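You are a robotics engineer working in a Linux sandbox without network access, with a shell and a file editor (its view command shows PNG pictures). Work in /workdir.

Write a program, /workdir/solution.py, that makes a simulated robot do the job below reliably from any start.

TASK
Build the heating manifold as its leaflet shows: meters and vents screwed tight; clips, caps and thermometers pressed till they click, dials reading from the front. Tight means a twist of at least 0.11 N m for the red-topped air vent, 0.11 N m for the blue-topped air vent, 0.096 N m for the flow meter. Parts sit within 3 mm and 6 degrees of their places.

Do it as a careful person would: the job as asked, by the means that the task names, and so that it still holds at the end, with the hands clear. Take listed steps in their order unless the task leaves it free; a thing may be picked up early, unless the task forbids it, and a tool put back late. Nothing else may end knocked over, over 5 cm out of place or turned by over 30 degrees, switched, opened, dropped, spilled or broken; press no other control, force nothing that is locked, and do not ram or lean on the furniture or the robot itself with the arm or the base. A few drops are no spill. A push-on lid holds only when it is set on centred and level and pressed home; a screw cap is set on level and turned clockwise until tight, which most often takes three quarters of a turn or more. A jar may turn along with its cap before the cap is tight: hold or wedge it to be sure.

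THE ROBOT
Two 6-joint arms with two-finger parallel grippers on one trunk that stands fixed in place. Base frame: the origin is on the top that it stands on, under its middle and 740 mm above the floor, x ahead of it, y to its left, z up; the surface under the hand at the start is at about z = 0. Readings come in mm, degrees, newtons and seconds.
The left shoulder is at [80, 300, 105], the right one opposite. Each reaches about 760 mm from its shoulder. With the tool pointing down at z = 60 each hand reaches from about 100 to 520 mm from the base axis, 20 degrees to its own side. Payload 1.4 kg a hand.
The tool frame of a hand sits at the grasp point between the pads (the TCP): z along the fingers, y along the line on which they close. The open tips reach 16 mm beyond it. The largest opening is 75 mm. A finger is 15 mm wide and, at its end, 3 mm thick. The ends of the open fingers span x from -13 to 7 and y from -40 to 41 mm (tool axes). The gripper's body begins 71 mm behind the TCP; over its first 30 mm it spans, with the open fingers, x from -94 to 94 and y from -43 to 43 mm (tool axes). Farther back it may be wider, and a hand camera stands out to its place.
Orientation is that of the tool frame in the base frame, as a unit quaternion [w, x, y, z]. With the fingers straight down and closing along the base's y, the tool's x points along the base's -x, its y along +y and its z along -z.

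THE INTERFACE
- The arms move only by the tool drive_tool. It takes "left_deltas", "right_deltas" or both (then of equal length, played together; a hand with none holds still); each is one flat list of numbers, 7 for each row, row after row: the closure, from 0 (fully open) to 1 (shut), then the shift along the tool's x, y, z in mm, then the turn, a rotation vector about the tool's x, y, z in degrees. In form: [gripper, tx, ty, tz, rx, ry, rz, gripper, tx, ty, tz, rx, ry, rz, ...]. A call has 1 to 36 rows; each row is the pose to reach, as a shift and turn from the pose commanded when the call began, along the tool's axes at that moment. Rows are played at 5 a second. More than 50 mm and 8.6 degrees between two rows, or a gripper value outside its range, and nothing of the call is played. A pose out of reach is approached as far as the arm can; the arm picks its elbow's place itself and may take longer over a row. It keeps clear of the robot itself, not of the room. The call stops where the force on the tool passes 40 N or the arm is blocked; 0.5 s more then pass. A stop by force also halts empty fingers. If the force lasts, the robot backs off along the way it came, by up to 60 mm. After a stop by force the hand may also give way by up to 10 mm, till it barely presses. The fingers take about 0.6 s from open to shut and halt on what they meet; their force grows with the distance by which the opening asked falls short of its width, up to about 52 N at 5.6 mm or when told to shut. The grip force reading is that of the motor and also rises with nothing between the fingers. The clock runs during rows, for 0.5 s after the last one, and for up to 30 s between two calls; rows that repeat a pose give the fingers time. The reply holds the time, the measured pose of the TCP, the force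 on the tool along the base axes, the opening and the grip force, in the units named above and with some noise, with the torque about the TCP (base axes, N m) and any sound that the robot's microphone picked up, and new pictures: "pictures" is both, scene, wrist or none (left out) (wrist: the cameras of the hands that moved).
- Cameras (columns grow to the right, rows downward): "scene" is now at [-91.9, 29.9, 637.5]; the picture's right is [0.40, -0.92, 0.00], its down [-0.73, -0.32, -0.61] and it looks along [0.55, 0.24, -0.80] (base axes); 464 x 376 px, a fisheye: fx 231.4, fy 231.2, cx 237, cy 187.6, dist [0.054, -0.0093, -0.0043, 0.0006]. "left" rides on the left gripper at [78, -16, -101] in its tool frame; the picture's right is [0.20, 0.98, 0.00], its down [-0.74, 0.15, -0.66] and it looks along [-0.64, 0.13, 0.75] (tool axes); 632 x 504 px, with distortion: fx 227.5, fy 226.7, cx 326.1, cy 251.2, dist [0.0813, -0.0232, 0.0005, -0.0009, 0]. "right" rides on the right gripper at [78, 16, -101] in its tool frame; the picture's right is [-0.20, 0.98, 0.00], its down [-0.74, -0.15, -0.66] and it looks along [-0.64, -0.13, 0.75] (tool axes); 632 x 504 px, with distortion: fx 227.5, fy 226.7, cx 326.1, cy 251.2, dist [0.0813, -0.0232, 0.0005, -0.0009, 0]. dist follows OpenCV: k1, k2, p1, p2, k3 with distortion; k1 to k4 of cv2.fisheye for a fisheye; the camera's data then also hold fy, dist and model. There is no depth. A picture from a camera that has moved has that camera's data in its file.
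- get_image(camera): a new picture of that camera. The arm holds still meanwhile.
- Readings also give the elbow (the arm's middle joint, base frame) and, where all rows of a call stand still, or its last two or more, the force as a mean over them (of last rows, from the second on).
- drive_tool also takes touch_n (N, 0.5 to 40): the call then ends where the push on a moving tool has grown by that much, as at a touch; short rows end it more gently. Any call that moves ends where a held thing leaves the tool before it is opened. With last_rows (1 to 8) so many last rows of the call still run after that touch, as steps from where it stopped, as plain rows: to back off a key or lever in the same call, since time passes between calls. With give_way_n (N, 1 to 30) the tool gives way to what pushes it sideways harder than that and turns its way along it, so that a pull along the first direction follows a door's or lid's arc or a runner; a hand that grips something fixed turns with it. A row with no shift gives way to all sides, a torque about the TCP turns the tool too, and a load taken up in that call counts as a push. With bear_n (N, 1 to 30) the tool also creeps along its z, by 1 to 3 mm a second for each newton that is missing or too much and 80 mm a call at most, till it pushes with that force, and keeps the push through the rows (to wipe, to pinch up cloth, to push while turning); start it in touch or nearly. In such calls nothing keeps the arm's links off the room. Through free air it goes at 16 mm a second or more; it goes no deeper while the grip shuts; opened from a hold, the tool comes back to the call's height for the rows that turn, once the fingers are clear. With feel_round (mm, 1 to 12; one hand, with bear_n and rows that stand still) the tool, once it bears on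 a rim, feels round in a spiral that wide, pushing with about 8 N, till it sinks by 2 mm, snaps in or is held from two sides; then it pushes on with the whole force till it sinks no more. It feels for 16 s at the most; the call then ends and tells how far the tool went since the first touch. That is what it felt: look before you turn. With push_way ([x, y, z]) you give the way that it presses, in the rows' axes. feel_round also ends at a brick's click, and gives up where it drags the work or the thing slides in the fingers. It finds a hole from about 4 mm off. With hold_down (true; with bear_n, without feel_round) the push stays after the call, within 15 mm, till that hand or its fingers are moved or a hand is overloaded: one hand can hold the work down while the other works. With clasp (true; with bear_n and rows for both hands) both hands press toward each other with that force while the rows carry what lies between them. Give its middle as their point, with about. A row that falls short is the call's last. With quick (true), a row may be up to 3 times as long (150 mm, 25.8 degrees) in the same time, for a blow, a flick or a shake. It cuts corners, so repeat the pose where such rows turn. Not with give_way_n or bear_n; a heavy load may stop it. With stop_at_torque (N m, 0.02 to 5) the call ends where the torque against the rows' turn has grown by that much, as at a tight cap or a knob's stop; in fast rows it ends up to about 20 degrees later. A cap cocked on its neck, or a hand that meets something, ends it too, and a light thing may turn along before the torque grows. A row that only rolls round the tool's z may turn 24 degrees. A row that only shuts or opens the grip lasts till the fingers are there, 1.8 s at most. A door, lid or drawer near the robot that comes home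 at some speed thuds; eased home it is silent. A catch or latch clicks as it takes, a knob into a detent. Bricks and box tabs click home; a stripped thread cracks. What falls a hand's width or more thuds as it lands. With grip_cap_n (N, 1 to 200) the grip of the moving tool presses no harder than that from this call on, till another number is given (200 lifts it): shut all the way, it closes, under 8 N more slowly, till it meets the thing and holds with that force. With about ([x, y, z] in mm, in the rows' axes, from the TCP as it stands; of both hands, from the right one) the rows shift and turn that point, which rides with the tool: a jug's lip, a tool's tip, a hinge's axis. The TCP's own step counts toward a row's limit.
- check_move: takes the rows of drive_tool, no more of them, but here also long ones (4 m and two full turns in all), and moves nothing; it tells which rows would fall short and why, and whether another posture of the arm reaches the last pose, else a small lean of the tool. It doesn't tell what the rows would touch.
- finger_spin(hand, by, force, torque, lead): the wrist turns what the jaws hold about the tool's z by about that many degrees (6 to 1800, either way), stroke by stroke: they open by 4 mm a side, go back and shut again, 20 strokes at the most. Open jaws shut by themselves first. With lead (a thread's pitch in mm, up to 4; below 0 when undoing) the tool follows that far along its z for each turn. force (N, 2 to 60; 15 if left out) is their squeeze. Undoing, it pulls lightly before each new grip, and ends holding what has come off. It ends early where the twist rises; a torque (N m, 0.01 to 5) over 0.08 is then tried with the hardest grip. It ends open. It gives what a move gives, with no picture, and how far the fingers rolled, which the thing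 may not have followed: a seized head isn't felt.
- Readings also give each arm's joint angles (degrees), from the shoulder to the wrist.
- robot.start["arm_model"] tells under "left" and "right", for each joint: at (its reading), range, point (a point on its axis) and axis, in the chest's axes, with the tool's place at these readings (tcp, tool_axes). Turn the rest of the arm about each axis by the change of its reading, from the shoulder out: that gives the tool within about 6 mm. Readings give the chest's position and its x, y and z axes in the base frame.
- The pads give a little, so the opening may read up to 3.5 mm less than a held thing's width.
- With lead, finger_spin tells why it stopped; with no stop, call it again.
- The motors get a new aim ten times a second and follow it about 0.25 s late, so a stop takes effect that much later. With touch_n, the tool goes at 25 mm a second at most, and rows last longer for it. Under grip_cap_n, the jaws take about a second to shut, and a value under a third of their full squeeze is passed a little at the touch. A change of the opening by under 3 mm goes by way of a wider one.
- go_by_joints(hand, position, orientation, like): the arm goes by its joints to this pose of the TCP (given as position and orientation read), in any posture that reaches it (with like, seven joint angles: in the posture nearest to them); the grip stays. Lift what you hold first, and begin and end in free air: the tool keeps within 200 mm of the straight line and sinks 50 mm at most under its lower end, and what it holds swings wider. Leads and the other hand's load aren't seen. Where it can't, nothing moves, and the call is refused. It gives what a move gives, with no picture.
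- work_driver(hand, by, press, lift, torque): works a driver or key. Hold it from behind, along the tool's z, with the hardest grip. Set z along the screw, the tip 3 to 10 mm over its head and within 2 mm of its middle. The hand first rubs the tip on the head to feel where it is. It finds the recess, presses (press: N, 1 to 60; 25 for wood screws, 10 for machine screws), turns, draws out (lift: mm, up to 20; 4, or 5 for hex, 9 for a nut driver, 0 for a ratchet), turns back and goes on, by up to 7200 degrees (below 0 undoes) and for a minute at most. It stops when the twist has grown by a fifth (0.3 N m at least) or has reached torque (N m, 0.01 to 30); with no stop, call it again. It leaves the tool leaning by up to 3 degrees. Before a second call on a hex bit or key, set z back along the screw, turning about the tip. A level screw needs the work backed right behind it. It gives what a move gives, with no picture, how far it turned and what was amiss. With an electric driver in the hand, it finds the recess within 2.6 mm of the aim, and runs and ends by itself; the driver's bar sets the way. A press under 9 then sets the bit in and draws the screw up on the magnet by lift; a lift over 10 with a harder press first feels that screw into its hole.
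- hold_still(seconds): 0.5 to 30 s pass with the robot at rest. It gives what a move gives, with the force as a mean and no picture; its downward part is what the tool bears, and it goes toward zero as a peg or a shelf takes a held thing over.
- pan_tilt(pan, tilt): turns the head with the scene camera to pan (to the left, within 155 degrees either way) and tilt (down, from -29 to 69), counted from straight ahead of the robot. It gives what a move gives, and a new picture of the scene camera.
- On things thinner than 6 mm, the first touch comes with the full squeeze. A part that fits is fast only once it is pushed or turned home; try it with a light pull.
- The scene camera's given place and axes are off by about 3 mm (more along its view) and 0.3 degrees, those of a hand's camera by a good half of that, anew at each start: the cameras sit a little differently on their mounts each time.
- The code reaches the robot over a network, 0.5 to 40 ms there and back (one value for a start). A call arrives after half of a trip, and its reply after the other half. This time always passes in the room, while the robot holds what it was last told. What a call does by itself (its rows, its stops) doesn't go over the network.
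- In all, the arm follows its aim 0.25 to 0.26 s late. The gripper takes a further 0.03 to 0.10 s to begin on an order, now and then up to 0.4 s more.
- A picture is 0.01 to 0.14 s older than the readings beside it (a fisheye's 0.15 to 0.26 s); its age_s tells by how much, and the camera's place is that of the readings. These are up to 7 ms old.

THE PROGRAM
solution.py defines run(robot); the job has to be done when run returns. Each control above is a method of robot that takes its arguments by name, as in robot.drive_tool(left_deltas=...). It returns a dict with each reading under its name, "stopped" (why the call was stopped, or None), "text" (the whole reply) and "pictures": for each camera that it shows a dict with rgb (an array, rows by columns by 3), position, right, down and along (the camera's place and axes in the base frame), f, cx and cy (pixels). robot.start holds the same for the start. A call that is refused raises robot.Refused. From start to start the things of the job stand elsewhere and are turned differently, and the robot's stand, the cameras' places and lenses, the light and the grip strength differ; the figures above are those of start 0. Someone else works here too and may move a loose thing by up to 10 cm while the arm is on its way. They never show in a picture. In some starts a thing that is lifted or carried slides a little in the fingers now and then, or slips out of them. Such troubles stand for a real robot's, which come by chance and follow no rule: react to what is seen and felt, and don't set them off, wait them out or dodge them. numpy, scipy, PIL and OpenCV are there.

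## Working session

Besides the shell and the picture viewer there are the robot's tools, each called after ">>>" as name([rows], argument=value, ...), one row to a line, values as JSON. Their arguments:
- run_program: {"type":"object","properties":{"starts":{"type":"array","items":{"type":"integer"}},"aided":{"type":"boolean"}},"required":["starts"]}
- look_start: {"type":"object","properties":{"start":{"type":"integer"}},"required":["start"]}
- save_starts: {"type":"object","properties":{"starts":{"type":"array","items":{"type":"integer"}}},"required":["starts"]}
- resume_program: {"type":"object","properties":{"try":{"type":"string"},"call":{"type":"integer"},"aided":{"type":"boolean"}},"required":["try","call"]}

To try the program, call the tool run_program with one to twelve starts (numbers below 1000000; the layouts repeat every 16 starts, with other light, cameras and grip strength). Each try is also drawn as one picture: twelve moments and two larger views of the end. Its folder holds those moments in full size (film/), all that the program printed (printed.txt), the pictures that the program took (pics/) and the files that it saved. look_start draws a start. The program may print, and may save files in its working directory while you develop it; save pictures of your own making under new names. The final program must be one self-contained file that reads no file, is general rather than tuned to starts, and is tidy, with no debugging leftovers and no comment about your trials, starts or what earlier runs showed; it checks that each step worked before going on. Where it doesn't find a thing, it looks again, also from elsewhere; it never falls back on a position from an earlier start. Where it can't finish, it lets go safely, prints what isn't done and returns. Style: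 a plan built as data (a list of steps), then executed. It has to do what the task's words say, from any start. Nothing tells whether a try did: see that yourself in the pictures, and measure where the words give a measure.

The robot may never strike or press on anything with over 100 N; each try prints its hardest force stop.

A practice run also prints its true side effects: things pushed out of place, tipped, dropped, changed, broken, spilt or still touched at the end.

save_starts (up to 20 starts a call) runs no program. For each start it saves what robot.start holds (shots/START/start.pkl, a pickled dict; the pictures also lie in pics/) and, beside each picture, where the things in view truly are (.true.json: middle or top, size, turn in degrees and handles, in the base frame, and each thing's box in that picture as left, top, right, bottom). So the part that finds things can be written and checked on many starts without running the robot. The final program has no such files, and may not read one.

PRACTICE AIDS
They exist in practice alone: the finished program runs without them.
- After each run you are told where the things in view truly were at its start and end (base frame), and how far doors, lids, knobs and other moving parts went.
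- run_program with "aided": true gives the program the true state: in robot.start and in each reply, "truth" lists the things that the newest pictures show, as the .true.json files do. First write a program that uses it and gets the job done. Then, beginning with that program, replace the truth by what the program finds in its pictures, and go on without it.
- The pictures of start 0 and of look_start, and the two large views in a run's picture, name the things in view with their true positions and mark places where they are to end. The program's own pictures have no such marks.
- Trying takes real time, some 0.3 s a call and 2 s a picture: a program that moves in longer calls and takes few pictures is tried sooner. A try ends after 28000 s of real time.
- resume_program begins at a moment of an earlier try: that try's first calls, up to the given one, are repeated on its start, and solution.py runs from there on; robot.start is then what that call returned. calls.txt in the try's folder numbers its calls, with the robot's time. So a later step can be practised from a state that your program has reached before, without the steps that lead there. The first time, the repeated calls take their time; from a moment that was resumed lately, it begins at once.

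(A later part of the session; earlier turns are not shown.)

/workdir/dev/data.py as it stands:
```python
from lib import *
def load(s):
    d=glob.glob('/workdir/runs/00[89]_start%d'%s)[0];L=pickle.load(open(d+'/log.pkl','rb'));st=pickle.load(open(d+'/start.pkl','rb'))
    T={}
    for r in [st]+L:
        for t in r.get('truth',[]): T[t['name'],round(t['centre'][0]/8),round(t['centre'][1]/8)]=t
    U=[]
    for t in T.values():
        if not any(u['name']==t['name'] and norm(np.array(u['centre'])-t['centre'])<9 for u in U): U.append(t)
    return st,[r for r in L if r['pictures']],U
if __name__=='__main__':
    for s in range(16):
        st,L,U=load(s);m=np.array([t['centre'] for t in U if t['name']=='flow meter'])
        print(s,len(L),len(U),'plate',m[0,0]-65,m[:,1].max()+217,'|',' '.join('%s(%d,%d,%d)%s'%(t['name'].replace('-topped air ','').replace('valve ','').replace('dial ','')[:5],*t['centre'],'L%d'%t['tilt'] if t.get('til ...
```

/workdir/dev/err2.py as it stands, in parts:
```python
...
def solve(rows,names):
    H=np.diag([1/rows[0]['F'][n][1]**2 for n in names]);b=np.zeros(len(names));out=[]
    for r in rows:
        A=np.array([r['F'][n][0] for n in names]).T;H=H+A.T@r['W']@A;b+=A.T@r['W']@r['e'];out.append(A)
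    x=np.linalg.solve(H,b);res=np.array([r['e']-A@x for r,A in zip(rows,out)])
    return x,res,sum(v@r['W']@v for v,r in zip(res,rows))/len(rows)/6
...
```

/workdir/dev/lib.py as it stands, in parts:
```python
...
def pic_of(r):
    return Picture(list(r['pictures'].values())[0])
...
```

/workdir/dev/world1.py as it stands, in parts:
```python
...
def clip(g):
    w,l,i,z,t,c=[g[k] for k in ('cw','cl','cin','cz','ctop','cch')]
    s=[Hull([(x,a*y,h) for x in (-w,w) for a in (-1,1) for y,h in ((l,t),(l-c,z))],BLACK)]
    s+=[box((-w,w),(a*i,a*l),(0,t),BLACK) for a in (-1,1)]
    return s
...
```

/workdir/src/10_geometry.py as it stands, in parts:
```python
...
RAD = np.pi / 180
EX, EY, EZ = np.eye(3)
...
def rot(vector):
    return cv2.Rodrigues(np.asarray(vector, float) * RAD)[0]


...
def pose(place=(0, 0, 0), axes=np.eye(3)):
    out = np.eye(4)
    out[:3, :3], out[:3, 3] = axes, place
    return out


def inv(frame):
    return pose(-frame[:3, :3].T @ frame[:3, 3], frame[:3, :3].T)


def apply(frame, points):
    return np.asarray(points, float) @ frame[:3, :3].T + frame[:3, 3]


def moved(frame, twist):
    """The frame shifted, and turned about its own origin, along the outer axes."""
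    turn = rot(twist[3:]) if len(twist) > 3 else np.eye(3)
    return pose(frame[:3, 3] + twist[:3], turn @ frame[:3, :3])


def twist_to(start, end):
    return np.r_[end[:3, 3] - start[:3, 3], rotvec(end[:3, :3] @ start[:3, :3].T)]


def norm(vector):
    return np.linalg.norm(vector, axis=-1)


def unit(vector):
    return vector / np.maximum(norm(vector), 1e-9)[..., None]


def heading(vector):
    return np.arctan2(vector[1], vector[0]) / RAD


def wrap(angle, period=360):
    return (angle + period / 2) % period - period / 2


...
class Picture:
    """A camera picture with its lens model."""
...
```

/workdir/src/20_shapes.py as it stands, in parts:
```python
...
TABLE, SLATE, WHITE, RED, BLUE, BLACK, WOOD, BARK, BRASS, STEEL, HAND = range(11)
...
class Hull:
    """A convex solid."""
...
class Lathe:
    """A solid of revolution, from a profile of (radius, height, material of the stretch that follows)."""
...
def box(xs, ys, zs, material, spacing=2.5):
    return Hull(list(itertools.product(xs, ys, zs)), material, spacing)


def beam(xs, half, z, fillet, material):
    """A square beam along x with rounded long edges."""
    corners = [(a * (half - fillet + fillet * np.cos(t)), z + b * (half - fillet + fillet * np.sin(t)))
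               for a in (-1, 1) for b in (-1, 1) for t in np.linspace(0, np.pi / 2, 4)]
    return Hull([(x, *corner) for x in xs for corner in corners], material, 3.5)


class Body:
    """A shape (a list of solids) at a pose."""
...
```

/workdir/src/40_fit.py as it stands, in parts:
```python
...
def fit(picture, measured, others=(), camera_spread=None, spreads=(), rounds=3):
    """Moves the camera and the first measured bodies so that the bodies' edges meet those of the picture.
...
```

View /workdir/tmp/a.png

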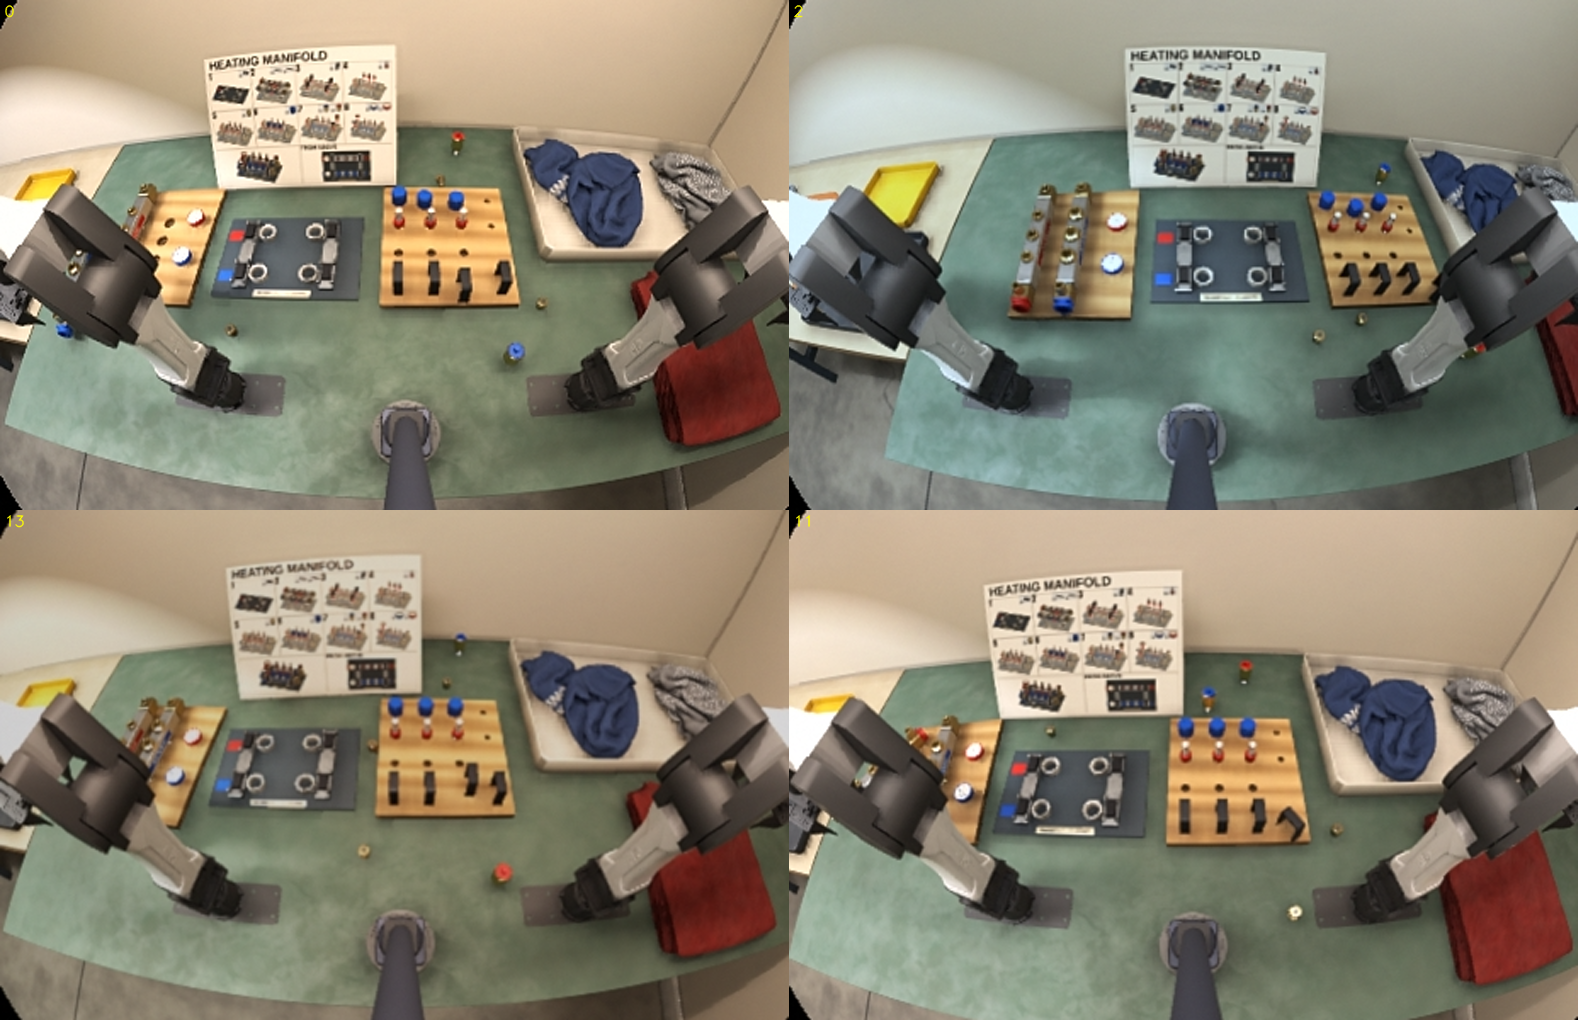

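```bash
cd /workdir && export OMP_NUM_THREADS=1 OPENBLAS_NUM_THREADS=1
cat > src/30_models.py <<'EOF'


# ---------------------------------------------------------------------------
# The kit and the hand, as shapes with their origin at the foot
# ---------------------------------------------------------------------------

TRAY_TOP = 17.0


def plate_shape():
    solids = [box((-95, 95), (-145, 145), (0, 7.8), SLATE, 5.1), box((-92.6, -79.4), (-55, 55), (7.8, 8), WHITE)]
    for y in (-85, 85):
        solids.append(box((-77.6, 77.6), (y - 13.8, y + 13.8), (7.8, 19.5), STEEL, 3.5))
    for x, colour in ((48, RED), (-48, BLUE)):
        solids.append(box((x - 12, x + 12), (108, 138), (7.8, 8), colour))
        for side in (-1, 1):
            solids.append(Lathe([(17.3, 7.8, WHITE), (17.3, 22.5, WHITE), (14, 20.5, WHITE), (14, 7.8, WHITE)],
                                (x, side * 50, 0)))
            solids.append(box((x - 16.6, x + 16.6), (side * 76.3, side * 93.7), (19.5, 30), BLACK))
            solids += [box((x + a * 16.8, x + a * 25.1), (side * 85 + b * 11.7, side * 85 + b * 13.8),
                           (19.5, 29.4), STEEL, 2) for a in (-1, 1) for b in (-1, 1)]
    return solids


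def tray_shape(length, width, holes):
    xs, ys = (-length / 2, length / 2), (-width / 2, width / 2)
    solids = [box(xs, ys, (TRAY_TOP - 0.1, TRAY_TOP), WOOD, 6.1), box(xs, ys, (0, TRAY_TOP - 0.1), BARK, 6.1)]
    return solids + [Lathe([(r, TRAY_TOP + 0.05, BARK), (0, TRAY_TOP + 0.05, BARK)], (x, y, 0))
                     for x, y, r, _ in holes]


def tube(outer, inner, low, high, x, floor=51.1):
    return Lathe([(outer, low, BRASS), (outer, high, BRASS), (inner, high, BRASS), (inner, floor, BRASS),
                  (0, floor, BRASS)], (x, 0, 0))


def bar_shape(colour):
    solids = [beam((-104.5, 104.5), 16, 35, 2.5, STEEL), beam((-136.4, -105), 16, 35, 2.5, BRASS),
              beam((105, 136.4), 16, 35, 2.5, BRASS), beam((-139, -136.4), 16, 35, 2.5, colour),
              Lathe([(16.7, 139, colour), (16.7, 147.5, colour), (0, 147.5, colour)], (0, 0, 35), -EX),
              Lathe([(12.5, 136.4, BRASS), (12.5, 144.7, BRASS), (0, 144.7, BRASS)], (0, 0, 35), EX),
              box((-55, 55), (-16.2, -15), (28, 42), colour), tube(8.6, 6, 51, 74, -121), tube(10.3, 7.3, 51, 61, 121)]
    for x in (-50, 0, 50):
        solids.append(Lathe([(0, 0, BRASS), (11, 0, BRASS), (11, 19, BRASS)], (x, 0, 0)))
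        if colour == RED:
            solids.append(tube(12, 8.3, 51, 61, x))
        else:
            solids += [Lathe([(16, 51, BRASS), (16, 57, BRASS), (12.6, 57, BRASS)], (x, 0, 0)), tube(12.6, 9, 57, 66, x)]
    return solids


def clip_shape():
    bridge = [(x, side * y, z) for x in (-9, 9) for side in (-1, 1) for y, z in ((22.4, 44.7), (19.2, 49.8))]
    return [Hull(bridge, BLACK)] + [box((-9, 9), (side * 17.8, side * 22.4), (0, 44.7), BLACK) for side in (-1, 1)]


def vent_shape(colour):
    return [Lathe([(0, 0, BRASS), (6, 0, BRASS), (6, 8.6, BRASS), (9.6, 8.6, BRASS), (9.6, 14.6, BRASS),
                   (13.6, 17, BRASS), (13.6, 50, BRASS), (12.3, 51, colour), (4.2, 52, colour), (4.2, 59, colour),
                   (0, 59, colour)])]


def dial_shape(colour):
    return [Lathe([(0, 0, BRASS), (4.5, 0, BRASS), (4.5, 21, colour), (19.9, 21, colour), (19.9, 33, colour),
                   (17.5, 33, WHITE), (0, 33, WHITE)])]


METER_SHAPE = [Lathe([(0, 0, BRASS), (7, 0, BRASS), (7, 8, BRASS), (10, 8, BRASS), (10, 14.3, RED), (10.7, 14.3, RED),
                      (10.7, 27.4, RED), (6.5, 27.4, WHITE), (6.5, 54.7, WHITE), (5, 57, WHITE), (0, 57, WHITE)])]
INSERT_SHAPE = [Lathe([(0, 0, BRASS), (7.5, 0, BRASS), (7.5, 11.3, BRASS), (9.5, 11.3, BRASS), (9.3, 22.2, BRASS),
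                       (3.8, 22.2, STEEL), (1.5, 23, STEEL), (1.5, 29, STEEL), (0, 29, STEEL)])]
CAP_SHAPE = [Lathe([(0, 0, BLUE), (16, 0, BLUE), (16, 25.1, BLUE), (13.3, 30, BLUE), (0, 30, BLUE)])]

# Holes in the trays: x, y, radius and the height at which a part stands in them.
BAR_HOLES = [(x, y, 12.5, 5) for x in (-50, 0, 50) for y in (0, 80)] + [(x, -78, 5.5, 5) for x in (-50, 50)]
PART_HOLES = ([(x, y, 8.4, z) for x, z in ((-30, 5), (35, 9)) for y in (93, 31, -31)]
              + [(x, -93, 6.5, 9) for x in (35, 102)])
PLATE_SHAPE = plate_shape()
TRAYS = [((300, 230), BAR_HOLES), ((280, 250), PART_HOLES)]

# A finger by its sections: z, the x of its back edge, and the y of its inner and outer face.
FINGER = np.array([(16, -4, 0, 2.8), (-15, -31, 0.3, 8), (-38, -52, 1.6, 16), (-62, -94, 3, 24), (-75, -94, 3, 24)])
FINGER_FRONT = 6.7


def finger_shape(side):
    corners = [[(x, side * y, z) for x in (back, FINGER_FRONT) for y in (inner, outer)]
               for z, back, inner, outer in FINGER]
    return [Hull(a + b, HAND) for a, b in zip(corners, corners[1:])]


FINGER_SHAPES = {side: finger_shape(side) for side in (-1, 1)}
PALM_SHAPE = [box((-94, 8), (-45, 45), (-105, -70), HAND), Lathe([(32, -200, HAND), (32, -105, HAND)], (-44, 0, 0))]
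EOF
cat > src/50_kinematics.py <<'EOF'


# ---------------------------------------------------------------------------
# Arm kinematics, and the estimate of what the arms' readings leave out
# ---------------------------------------------------------------------------

JOINTS = [0, 1, 3, 4, 5, 6]


def turns(axis, angles):
    """Rotation matrices about one axis, for an array of angles."""
    cross = np.cross(np.eye(3), axis)
    angles = np.asarray(angles)[..., None, None] * RAD
    return np.eye(3) + np.sin(angles) * cross + (1 - np.cos(angles)) * (cross @ cross)


def turned(matrices, vectors):
    return (matrices @ vectors[..., None])[..., 0]


def signed_angle(a, b, axis):
    return np.arctan2((np.cross(a, b) * axis).sum(-1), (a * b).sum(-1)) / RAD


def screws(points, axes, origin):
    """Columns of the twists, at the origin, of one degree about each axis."""
    return np.c_[np.cross(axes, origin - points) * RAD, axes].T


class Kinematics:
    """A yaw joint, three parallel pitch joints and a wrist of two joints whose axes meet."""

    def __init__(self, start, side):
        model = start["arm_model"][side]
        chest = np.array(start["chest position"])
        self.at, self.range = np.array(model["at"])[JOINTS], np.array(model["range"])[JOINTS]
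        self.points, self.axes = np.array(model["point"])[JOINTS] + chest, unit(np.array(model["axis"])[JOINTS])
        self.tool = pose(model["tcp"] + chest, Rotation.from_matrix(np.array(model["tool_axes"]).T).as_matrix())
        self.base = self.points[0] * [1, 1, 0]
        self.wrist = self.points[5] + self.axes[5] * ((self.points[4] - self.points[5]) @ self.axes[5])

    def forward(self, angles):
        """The tool's pose, and a point and the axis of each joint."""
        frame, points, axes = np.eye(4), [], []
        for point, axis, change in zip(self.points, self.axes, angles - self.at):
            points.append(apply(frame, point))
            axes.append(frame[:3, :3] @ axis)
            turn = rot(axis * change)
            frame = frame @ pose(point - turn @ point, turn)
        return frame @ self.tool, np.array(points), np.array(axes)

    def inverse(self, poses):
        """Joint angles for an array of tool poses, and how far, roughly in degrees, the arm is from stretched."""
        yaw_axis, across, side_axis, roll_axis = self.axes[[0, 1, 4, 5]]
        motion = poses @ inv(self.tool)
        wrist = motion[..., :3, :3] @ self.wrist + motion[..., :3, 3] - self.base
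        yaw = signed_angle((self.wrist - self.base) * [1, 1, 0], wrist * [1, 1, 0], yaw_axis)
        back = turns(yaw_axis, -yaw)
        spin, wrist = back @ motion[..., :3, :3], turned(back, wrist) + self.base
        roll_now = spin @ roll_axis
        side_now = unit(np.cross(across, roll_now)) * np.sign(np.cross(across, roll_axis) @ side_axis)
        pitch = signed_angle(side_axis, side_now, across)
        pitched = turns(across, pitch)
        side = signed_angle(pitched @ roll_axis, roll_now, side_now)
        roll = signed_angle(side_now, spin @ side_axis, roll_now)
        upper, fore = np.diff(self.points[1:4], axis=0)
        reach = wrist + pitched @ (self.points[3] - self.wrist) - self.points[1]
        cosine = (norm(reach) ** 2 - upper @ upper - fore @ fore) / (2 * norm(upper) * norm(fore))
        elbow = np.arccos(np.clip(cosine, -1, 1)) / RAD - signed_angle(upper, fore, across)
        shoulder = signed_angle(upper + turns(across, elbow) @ fore, reach, across)
        angles = self.at + np.stack([yaw, shoulder, elbow, pitch - shoulder - elbow, side, roll], -1)
        return angles, (0.99 - cosine) * 200

    def exact(self, frame):
        """The joint angles of one pose, polished."""
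        angles = self.inverse(frame)[0]
        reached, points, axes = self.forward(angles)
        jacobian = screws(points, axes, reached[:3, 3])
        step = np.linalg.solve(jacobian.T @ jacobian + 1e-3 * np.eye(6), jacobian.T @ twist_to(reached, frame))
        return angles + np.clip(step, -1, 1)


class Estimate:
    """A Kalman filter over the errors of the arms and cameras and the places of the landmarks."""

    def __init__(self):
        self.mean, self.cov = np.zeros(0), np.zeros((0, 0))

    def add(self, mean, spread):
        index = np.arange(len(mean)) + len(self.mean)
        self.mean, self.cov = np.r_[self.mean, mean], np.pad(self.cov, (0, len(mean)))
        self.reset(index, mean, spread)
        return index

    def reset(self, index, mean, spread):
        self.mean[index], self.cov[index], self.cov[:, index] = mean, 0, 0
        self.cov[index, index] = np.square(spread)

    def update(self, measure, information):
        """Takes in a measurement; measure() gives its Jacobian and its residual at the present mean."""
        prior = self.mean.copy()
        for _ in range(3):
            jacobian, residual = measure()
            shared = self.cov @ jacobian.T
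            gain = shared @ np.linalg.solve(np.eye(len(residual)) + information @ jacobian @ shared, information)
            self.mean = prior + gain @ (residual + jacobian @ (self.mean - prior))
        self.cov = self.cov - gain @ shared.T
        self.cov = (self.cov + self.cov.T) / 2


class ArmModel:
    """Where an arm truly is: its readings with joint offsets, sag, play, a shifted base and a camera mount."""

    PLAY = np.array([0.12, 0, 0, 0, 0.04, 0.04])
    LOCAL = np.array([0.5, 0.5, 0.4, 0.1, 0.1, 0.1])

    def __init__(self, start, side, estimate):
        self.kin, self.estimate = Kinematics(start, side), estimate
        self.offsets = estimate.add(np.zeros(6), [1.5, 1.0, 1.0, 2.0, 2.0, 2.0])
        self.sags = estimate.add([0, 0.06, 0.08, 0.3, 0.85, 0.6], [0, 0.03, 0.05, 0.1, 0.2, 0.4])
        self.stand = estimate.add(np.zeros(6), [7, 7, 3, 0.7, 0.7, 0.5])
        self.mount = estimate.add(np.zeros(6), [2, 1.5, 2.5, 0.25, 0.25, 0.25])
        self.local = estimate.add(np.zeros(6), self.LOCAL)
        self.camera = inv(read_pose(start, side)) @ Picture(start["pictures"][side]).given
        self.sense, self.load = np.zeros(6), 0.0

    def unsettle(self):
        """What held only for the last posture is forgotten."""
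        self.estimate.reset(self.local, 0, self.LOCAL * (1 + self.load))

    def weights(self, angles):
        """The torque of gravity about each joint."""
        tool, points, axes = self.kin.forward(angles)
        masses = ((points[2], 1.0, 1), (points[3], 0.8, 2), (apply(tool, [-25, 0, -110]), 1.0, 5),
                  (tool[:3, 3], self.load, 5))
        return sum(mass * 9.81e-3 * (axes * np.cross(EZ, place - points)).sum(1) * (np.arange(6) <= last)
                   for place, mass, last in masses)

    def slack(self, angles):
        mean = self.estimate.mean
        return mean[self.offsets] + mean[self.sags] * self.weights(angles) - self.PLAY * self.sense

    def footing(self):
        return moved(pose(self.kin.base), self.estimate.mean[self.stand]) @ pose(-self.kin.base)

    def tool_pose(self, angles):
        frame = self.footing() @ self.kin.forward(angles + self.slack(angles))[0]
        return moved(frame, self.estimate.mean[self.local])

    def camera_pose(self, angles):
        return self.tool_pose(angles) @ moved(self.camera, self.estimate.mean[self.mount])

    def camera_jacobian(self, angles):
        tool, points, axes = self.kin.forward(angles + self.slack(angles))
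        eye = apply(tool, self.camera[:3, 3])
        jacobian = np.zeros((6, len(self.estimate.mean)))
        jacobian[:, self.offsets] = screws(points, axes, eye)
        jacobian[:, self.sags] = jacobian[:, self.offsets] * self.weights(angles)
        for index, origin, frame in ((self.stand, self.kin.base, np.eye(3)), (self.mount, eye, tool[:3, :3]),
                                     (self.local, tool[:3, 3], np.eye(3))):
            jacobian[:3, index[:3]] = frame
            jacobian[:, index[3:]] = screws(origin, frame.T, eye)
        return jacobian

    def angles_for(self, frame):
        """The readings at which the tool truly has this pose."""
        angles = self.kin.exact(inv(self.footing()) @ moved(frame, -self.estimate.mean[self.local]))
        return angles - self.slack(angles)

    def reach(self, frames):
        """Rough readings for an array of true poses, and the degrees left to the nearest limit."""
        angles, stretch = self.kin.inverse(inv(self.footing()) @ frames)
        angles = angles - self.estimate.mean[self.offsets]
        margin = np.minimum(angles - self.kin.range[:, 0], self.kin.range[:, 1] - angles).min(-1)
        return angles, np.minimum(margin, stretch - 3 * abs(self.estimate.mean[self.offsets[2]]))


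def read_pose(reply, side):
    w, x, y, z = reply[side + "_orientation"]
    return pose(reply[side + "_position"], Rotation.from_quat([x, y, z, w]).as_matrix())
EOF
cat > dev/cal1.py <<'EOF'
from data import *
def at(x,y,z,a): return pose((x,y,z),rot(EZ*a))
PLANAR=np.eye(6)[:,[0,1,5]]
def hand_bodies(T,width):
    return [Body(FINGER_SHAPES[s],T@pose((0,s*width/2,0)),True) for s in (-1,1)]+[Body(PALM_SHAPE,T,True)]
SH={'red-ended manifold bar':bar_shape(RED),'blue-ended manifold bar':bar_shape(BLUE),'valve insert':INSERT_SHAPE,'bar clip':clip_shape(),'flow meter':METER_SHAPE,'valve cap':CAP_SHAPE,'red-topped air vent':vent_shape(RED),'blue-topped air vent':vent_shape(BLUE)}
def truth_bodies(U):
    B=[];d=sorted([t for t in U if 'therm' in t['name']],key=lambda t:-t['centre'][0])
    for t in U:
        if t.get('tilt') or 'foot_top_z' not in t: continue
        sh=SH.get(t['name']) or dial_shape(RED if t is d[0] and t['centre'][0]>340 else BLUE)
        T=at(*t['centre'][:2],t['foot_top_z'][0],t['yaw'])
        if 'manifold' in t['name']: T=T@pose((1.4,0,0))
        B.append(Body(sh,T));B[-1].name=t['name']
    return B
class Mark(Body):
    def __init__(s,E,shape,x,y,z,a,sd):
        s.shape,s.E,s.z,s.held=shape,E,z,False;s.index=E.add([x,y,a],sd);s.sync()
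    def sync(s): x,y,a=s.E.mean[s.index];s.pose=at(x,y,s.z,a)
def locate(E,p,predict,jac,marks,others):
    p.pose=predict();J=jac();C=J@E.cov@J.T;S=np.linalg.cholesky(C*2+1e-6*np.eye(6))
    Ss=[np.linalg.cholesky(E.cov[np.ix_(m.index,m.index)]*2+1e-6*np.eye(3)) for m in marks]
    p0=p.pose
    state,gained,sup,wt=fit(p,marks,others,S,[PLANAR@s for s in Ss])
    from scipy.linalg import block_diag
    Si=np.linalg.inv(block_diag(S,*Ss));n=len(state)
    raw=np.linalg.solve(gained+1e-4*np.eye(n),(gained+np.eye(n))@state)
    if sup@wt>25 and sup@wt/wt.sum()>0.3:
        extra=np.linalg.solve(Si,raw-state)
        cam=p.pose;got=[np.r_[m.pose[:2,3],heading(m.pose[:,0])] for m in marks]
        def measure():
            res=np.r_[twist_to(predict(),cam),np.concatenate([np.r_[g[:2]-E.mean[m.index][:2],wrap(g[2]-E.mean[m.index][2])] for g,m in zip(got,marks)])]+extra
            return np.vstack([jac()]+[np.eye(len(E.mean))[m.index] for m in marks]),res
        E.update(measure,Si.T@gained@Si/4)
    for m in marks: m.sync()
    p.pose=predict()
    return twist_to(p0,p.pose),sup,wt,np.sqrt(np.diag(C))
def calibrate(s,verbose=True):
    st,L,U=load(s);E=Estimate();M={h:ArmModel(st,h,E) for h in ('left','right')}
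    m=np.array([t['centre'] for t in U if t['name']=='flow meter']);px,py=m[0,0]-65,m[:,1].max()+217
    bb=[t for t in U if 'manifold' in t['name'] and t['centre'][2]>40][-1];LT=at(*bb['centre'][:2],0,bb['yaw'])@pose((1.4,-80 if 'red' in bb['name'] else 0,0))
    marks=[Mark(E,PLATE_SHAPE,px,py,0,0,[.01]*3),Mark(E,tray_shape(300,230,BAR_HOLES),*LT[:3,3],bb['yaw'],[3,3,1]),Mark(E,tray_shape(280,250,PART_HOLES),px+30,py-310,0,0,[3,3,.7])]
    B=truth_bodies(U);out=[]
    sc=E.add(np.zeros(6),[3,3,4,.3,.3,.3])
    for r in L[2:]+L[:2]:
        p=pic_of(r);h=r['hand']
        if h=='scene':
            o=[];res=locate(E,p,lambda:moved(p.given,E.mean[sc]),lambda:np.eye(len(E.mean))[sc],marks,B)
        else:
            A=M[h];q=A.kin.exact(read_pose(r,h));A.sense=np.sign(q-getattr(A,'q',q));A.q=q;A.unsettle()
            o=hand_bodies(A.tool_pose(q),r[h+'_gripper_width'])
            res=locate(E,p,lambda:A.camera_pose(q),lambda:A.camera_jacobian(q),marks,B+o);o=hand_bodies(A.tool_pose(q),r[h+'_gripper_width'])
        out.append((p,h,o,res))
        if verbose: print(s,h[0],res[0].round(1),'sd',res[3].round(1),res[1].round(2),res[2].round())
    return E,M,marks,B,out
if __name__=='__main__':
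    for s in map(int,sys.argv[1:]):
        t=time.time();E,M,marks,B,out=calibrate(s);print(time.time()-t,[E.mean[m.index] for m in marks])
        for h in M: print(h,E.mean[M[h].offsets],E.mean[M[h].stand],E.mean[M[h].mount],np.sqrt(np.diag(E.cov))[M[h].mount])
EOF
python dev/cal1.py 4 0 2
```

```text
4 s [ 1.6 -2.2 -1.5 -0.2  0.  -0.2] sd [3.  3.  4.  0.3 0.3 0.3] [0.6  0.64 0.8 ] [326. 161. 208.]
4 r [-2.9 -0.1  1.6  2.6  0.2 -1.9] sd [10.5 10.6  7.5  2.2  2.5  2.6] [0.54 0.81 0.9 ] [387. 108. 262.]
4 r [ 0.3 -2.7 -0.6  0.1 -0.1  0. ] sd [2.7 3.  1.3 0.4 0.4 0.2] [0.58 0.   0.92] [214.   0. 286.]
4 r [-1.2 -0.4 -1.7 -0.8  0.   0.1] sd [3.6 2.1 2.3 0.4 0.4 0.2] [0.56 0.87 0.94] [609. 146.  54.]
4 r [ 0.3 -1.5 -0.8 -0.  -0.2  0. ] sd [1.6 1.3 0.9 0.2 0.2 0.2] [0.6  0.88 0.  ] [713. 240.   0.]
4 r [ 0.5 -0.3  0.9  0.  -0.   0.2] sd [1.1 1.  0.8 0.2 0.2 0.1] [0.68 0.91 0.88] [868. 102. 199.]
4 l [-4.1  4.3  5.7  3.3 -2.9 -2. ] sd [10.8 10.6  7.6  2.2  2.6  2.6] [0.67 0.85 0.95] [391. 192.  29.]
4 l [-2.3  0.2  0.5 -0.2  0.3  0. ] sd [2.7 3.  1.3 0.4 0.4 0.2] [0.26 0.74 0.  ] [ 14. 308.   0.]
4 l [ 1.1 -3.4  1.5 -0.1 -0.3 -0.2] sd [3.3 2.9 2.2 0.5 0.5 0.2] [0.72 0.   0.82] [759.   0. 175.]
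4 l [-0.8 -0.1 -0.2  0.   0.1 -0.1] sd [1.7 1.4 1.  0.3 0.3 0.2] [0.68 0.91 0.87] [650.  21. 351.]
4 l [ 0.9  1.   0.4 -0.   0.1  0.1] sd [1.1 1.2 0.8 0.2 0.2 0.1] [0.67 0.86 0.91] [824. 152.  56.]
4 l [-0.1 -1.7 -0.4 -0.2  0.1 -0.1] sd [1.3 1.5 0.8 0.3 0.2 0.1] [0.   0.92 0.  ] [ 0. 64.  0.]
4 r [0. 0. 0. 0. 0. 0.] sd [1.5 2.  1.  0.4 0.2 0.1] [0. 0. 0.] [0. 0. 0.]
3.0084986686706543 [array([335.,  80.,  -0.]), array([356.47, 399.33,  -0.88]), array([ 365.16, -230.11,   -0.01])]
left [ 0.26 -0.24 -0.86 -1.9   1.87 -2.53] [-10.35  -4.62  -2.25  -0.11  -0.53  -0.03] [-0.54  1.24 -0.6  -0.26  0.07 -0.03] [0.41 0.62 1.47 0.09 0.09 0.23]
right [-0.63  0.1   0.43 -0.2  -2.68  1.73] [ 4.48 -5.26  0.49 -0.19 -1.07 -0.07] [-1.71 -0.1  -2.14 -0.12  0.02  0.03] [0.39 0.62 1.37 0.08 0.08 0.23]
0 s [ 0.4  1.3 -4.2  0.1  0.3  0. ] sd [3.  3.  4.  0.3 0.3 0.3] [0.62 0.65 0.87] [328. 165. 197.]
0 r [-5.3  6.2  2.7  0.9 -4.2  1.4] sd [10.6 11.5  8.2  2.3  2.4  2.6] [0.51 0.81 0.88] [185. 107. 239.]
0 r [-0.7  4.3  0.2  0.6 -0.1  0. ] sd [3.2 3.  1.6 0.4 0.5 0.3] [0.56 0.   0.83] [368.   0. 376.]
0 r [ 1.   1.4 -0.9 -0.  -0.1 -0. ] sd [3.4 1.5 1.9 0.3 0.3 0.2] [0.52 0.86 0.87] [702. 218.  82.]
0 r [-0.2  1.   0.4 -0.1 -0.3 -0. ] sd [1.3 1.2 1.  0.2 0.2 0.2] [0.53 0.85 0.  ] [611. 284.   0.]
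0 r [-0.1  0.4  0.  -0.1 -0.1 -0.2] sd [0.9 1.1 0.8 0.2 0.2 0.2] [0.58 0.84 0.86] [787. 206.  95.]
0 l [-6.9  9.8 -0.8  1.9 -3.8 -1. ] sd [11.6 11.1  8.8  2.3  2.4  2.6] [0.7  0.75 0.  ] [133. 267.   0.]
0 l [-3.7 -0.4  0.5 -0.3 -0.2 -0.2] sd [3.  3.2 1.5 0.5 0.5 0.2] [0.62 0.7  0.  ] [  2. 292.   0.]
0 l [-3.  -0.  -1.3 -0.1 -0.1 -0. ] sd [3.1 2.4 2.3 0.5 0.5 0.2] [0.65 0.75 0.87] [779. 164. 103.]
0 l [ 0.3 -1.1 -0.1  0.  -0.1  0.1] sd [1.6 1.2 1.1 0.3 0.3 0.2] [0.6  0.9  0.92] [587. 202. 196.]
0 l [ 0.1 -0.5 -0.5  0.2 -0.1  0. ] sd [1.1 1.2 0.8 0.2 0.2 0.1] [0.66 0.87 0.  ] [849. 199.   0.]
0 l [-1.3  0.7 -0.5 -0.1  0.1  0. ] sd [1.2 1.3 0.8 0.3 0.2 0.1] [0.   0.75 0.  ] [  0. 164.   0.]
0 r [0. 0. 0. 0. 0. 0.] sd [1.8 3.2 1.9 0.7 0.4 0.1] [0. 0. 0.] [0. 0. 0.]
2.947845458984375 [array([335., 230.,   0.]), array([365.06, 529.73,   0.  ]), array([365.33, -79.84,   0.04])]
left [-0.31 -0.09 -0.04 -3.68 -0.99 -1.3 ] [-13.48  -0.48   0.67  -0.    -0.57   0.03] [ 0.23  1.04  1.36 -0.12  0.06 -0.04] [0.42 0.62 1.58 0.09 0.09 0.23]
right [ 0.33  0.16 -0.3  -3.33  1.25 -1.29] [-10.9    2.91   0.46   0.08  -0.91   0.04] [ 2.59  2.    0.99 -0.09  0.14 -0.13] [0.4  0.61 1.33 0.07 0.08 0.24]
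2 s [ 1.3 -1.  -2.5 -0.   0.1 -0. ] sd [3.  3.  4.  0.3 0.3 0.3] [0.63 0.81 0.8 ] [345. 175. 195.]
2 r [-0.5 -5.6 -0.1 -1.3 -3.   3.2] sd [10.7 10.6  7.6  2.2  2.6  2.6] [0.61 0.89 0.94] [316.  80. 226.]
2 r [ 1.  -2.   0.6  0.1 -0.1  0.1] sd [2.6 3.1 1.4 0.4 0.4 0.2] [0.37 0.   0.88] [ 22.   0. 403.]
2 r [ 0.4  3.9 -1.4  0.1  0.   0.1] sd [3.3 2.8 2.2 0.5 0.5 0.2] [0.58 0.87 0.76] [690. 161.  26.]
2 r [ 2.   1.2  0.1 -0.1 -0.2  0. ] sd [1.6 1.4 1.  0.3 0.2 0.2] [0.63 0.87 0.87] [630. 263.  39.]
2 r [ 0.1  0.   0.3 -0.1 -0.1  0. ] sd [1.1 1.1 0.8 0.2 0.2 0.1] [0.7  0.91 0.92] [861.  88. 227.]
2 l [ 7.1 -0.8  4.9  3.6 -1.9 -3.4] sd [10.5 10.6  7.4  2.2  2.6  2.6] [0.66 0.79 0.93] [364. 219.  94.]
2 l [-2.1  1.8 -0.7  0.  -0.2 -0.2] sd [2.7 2.9 1.3 0.4 0.5 0.2] [0.66 0.79 0.  ] [263. 162.   0.]
2 l [ 3.8 -2.3  0.3  0.6 -0.1 -0. ] sd [3.7 2.3 2.4 0.4 0.4 0.1] [0.69 0.8  0.93] [720. 142. 151.]
2 l [ 0.7 -1.9  0.3  0.1 -0.3  0. ] sd [1.5 1.4 1.  0.2 0.2 0.2] [0.67 0.   0.94] [675.   0. 275.]
2 l [-0.3  0.2  0.8 -0.  -0.1 -0.1] sd [1.1 1.  0.8 0.2 0.2 0.1] [0.69 0.77 0.93] [809. 144. 106.]
2 l [0. 0. 0. 0. 0. 0.] sd [1.5 2.  1.1 0.4 0.2 0.1] [0. 0. 0.] [0. 0. 0.]
2 r [0. 0. 0. 0. 0. 0.] sd [1.2 1.4 0.8 0.2 0.2 0.1] [0.   0.   0.96] [ 0.  0. 18.]
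2.893507957458496 [array([335., -70.,   0.]), array([352.33, 226.5 ,   1.5 ]), array([ 365.09, -380.04,   -0.01])]
left [ 0.7   0.69 -0.06 -0.6   3.11 -3.64] [ 0.34 -5.58  0.26 -0.09 -1.11 -0.08] [-0.98  1.22  3.16  0.06 -0.05 -0.01] [0.4  0.62 1.36 0.08 0.09 0.24]
right [-0.08  0.26 -0.5  -2.57 -0.2  -3.38] [-10.98   1.38   0.17  -0.02  -0.51  -0.01] [-1.27  1.55  2.33  0.02 -0.07 -0.15] [0.38 0.61 1.49 0.09 0.08 0.24]
```

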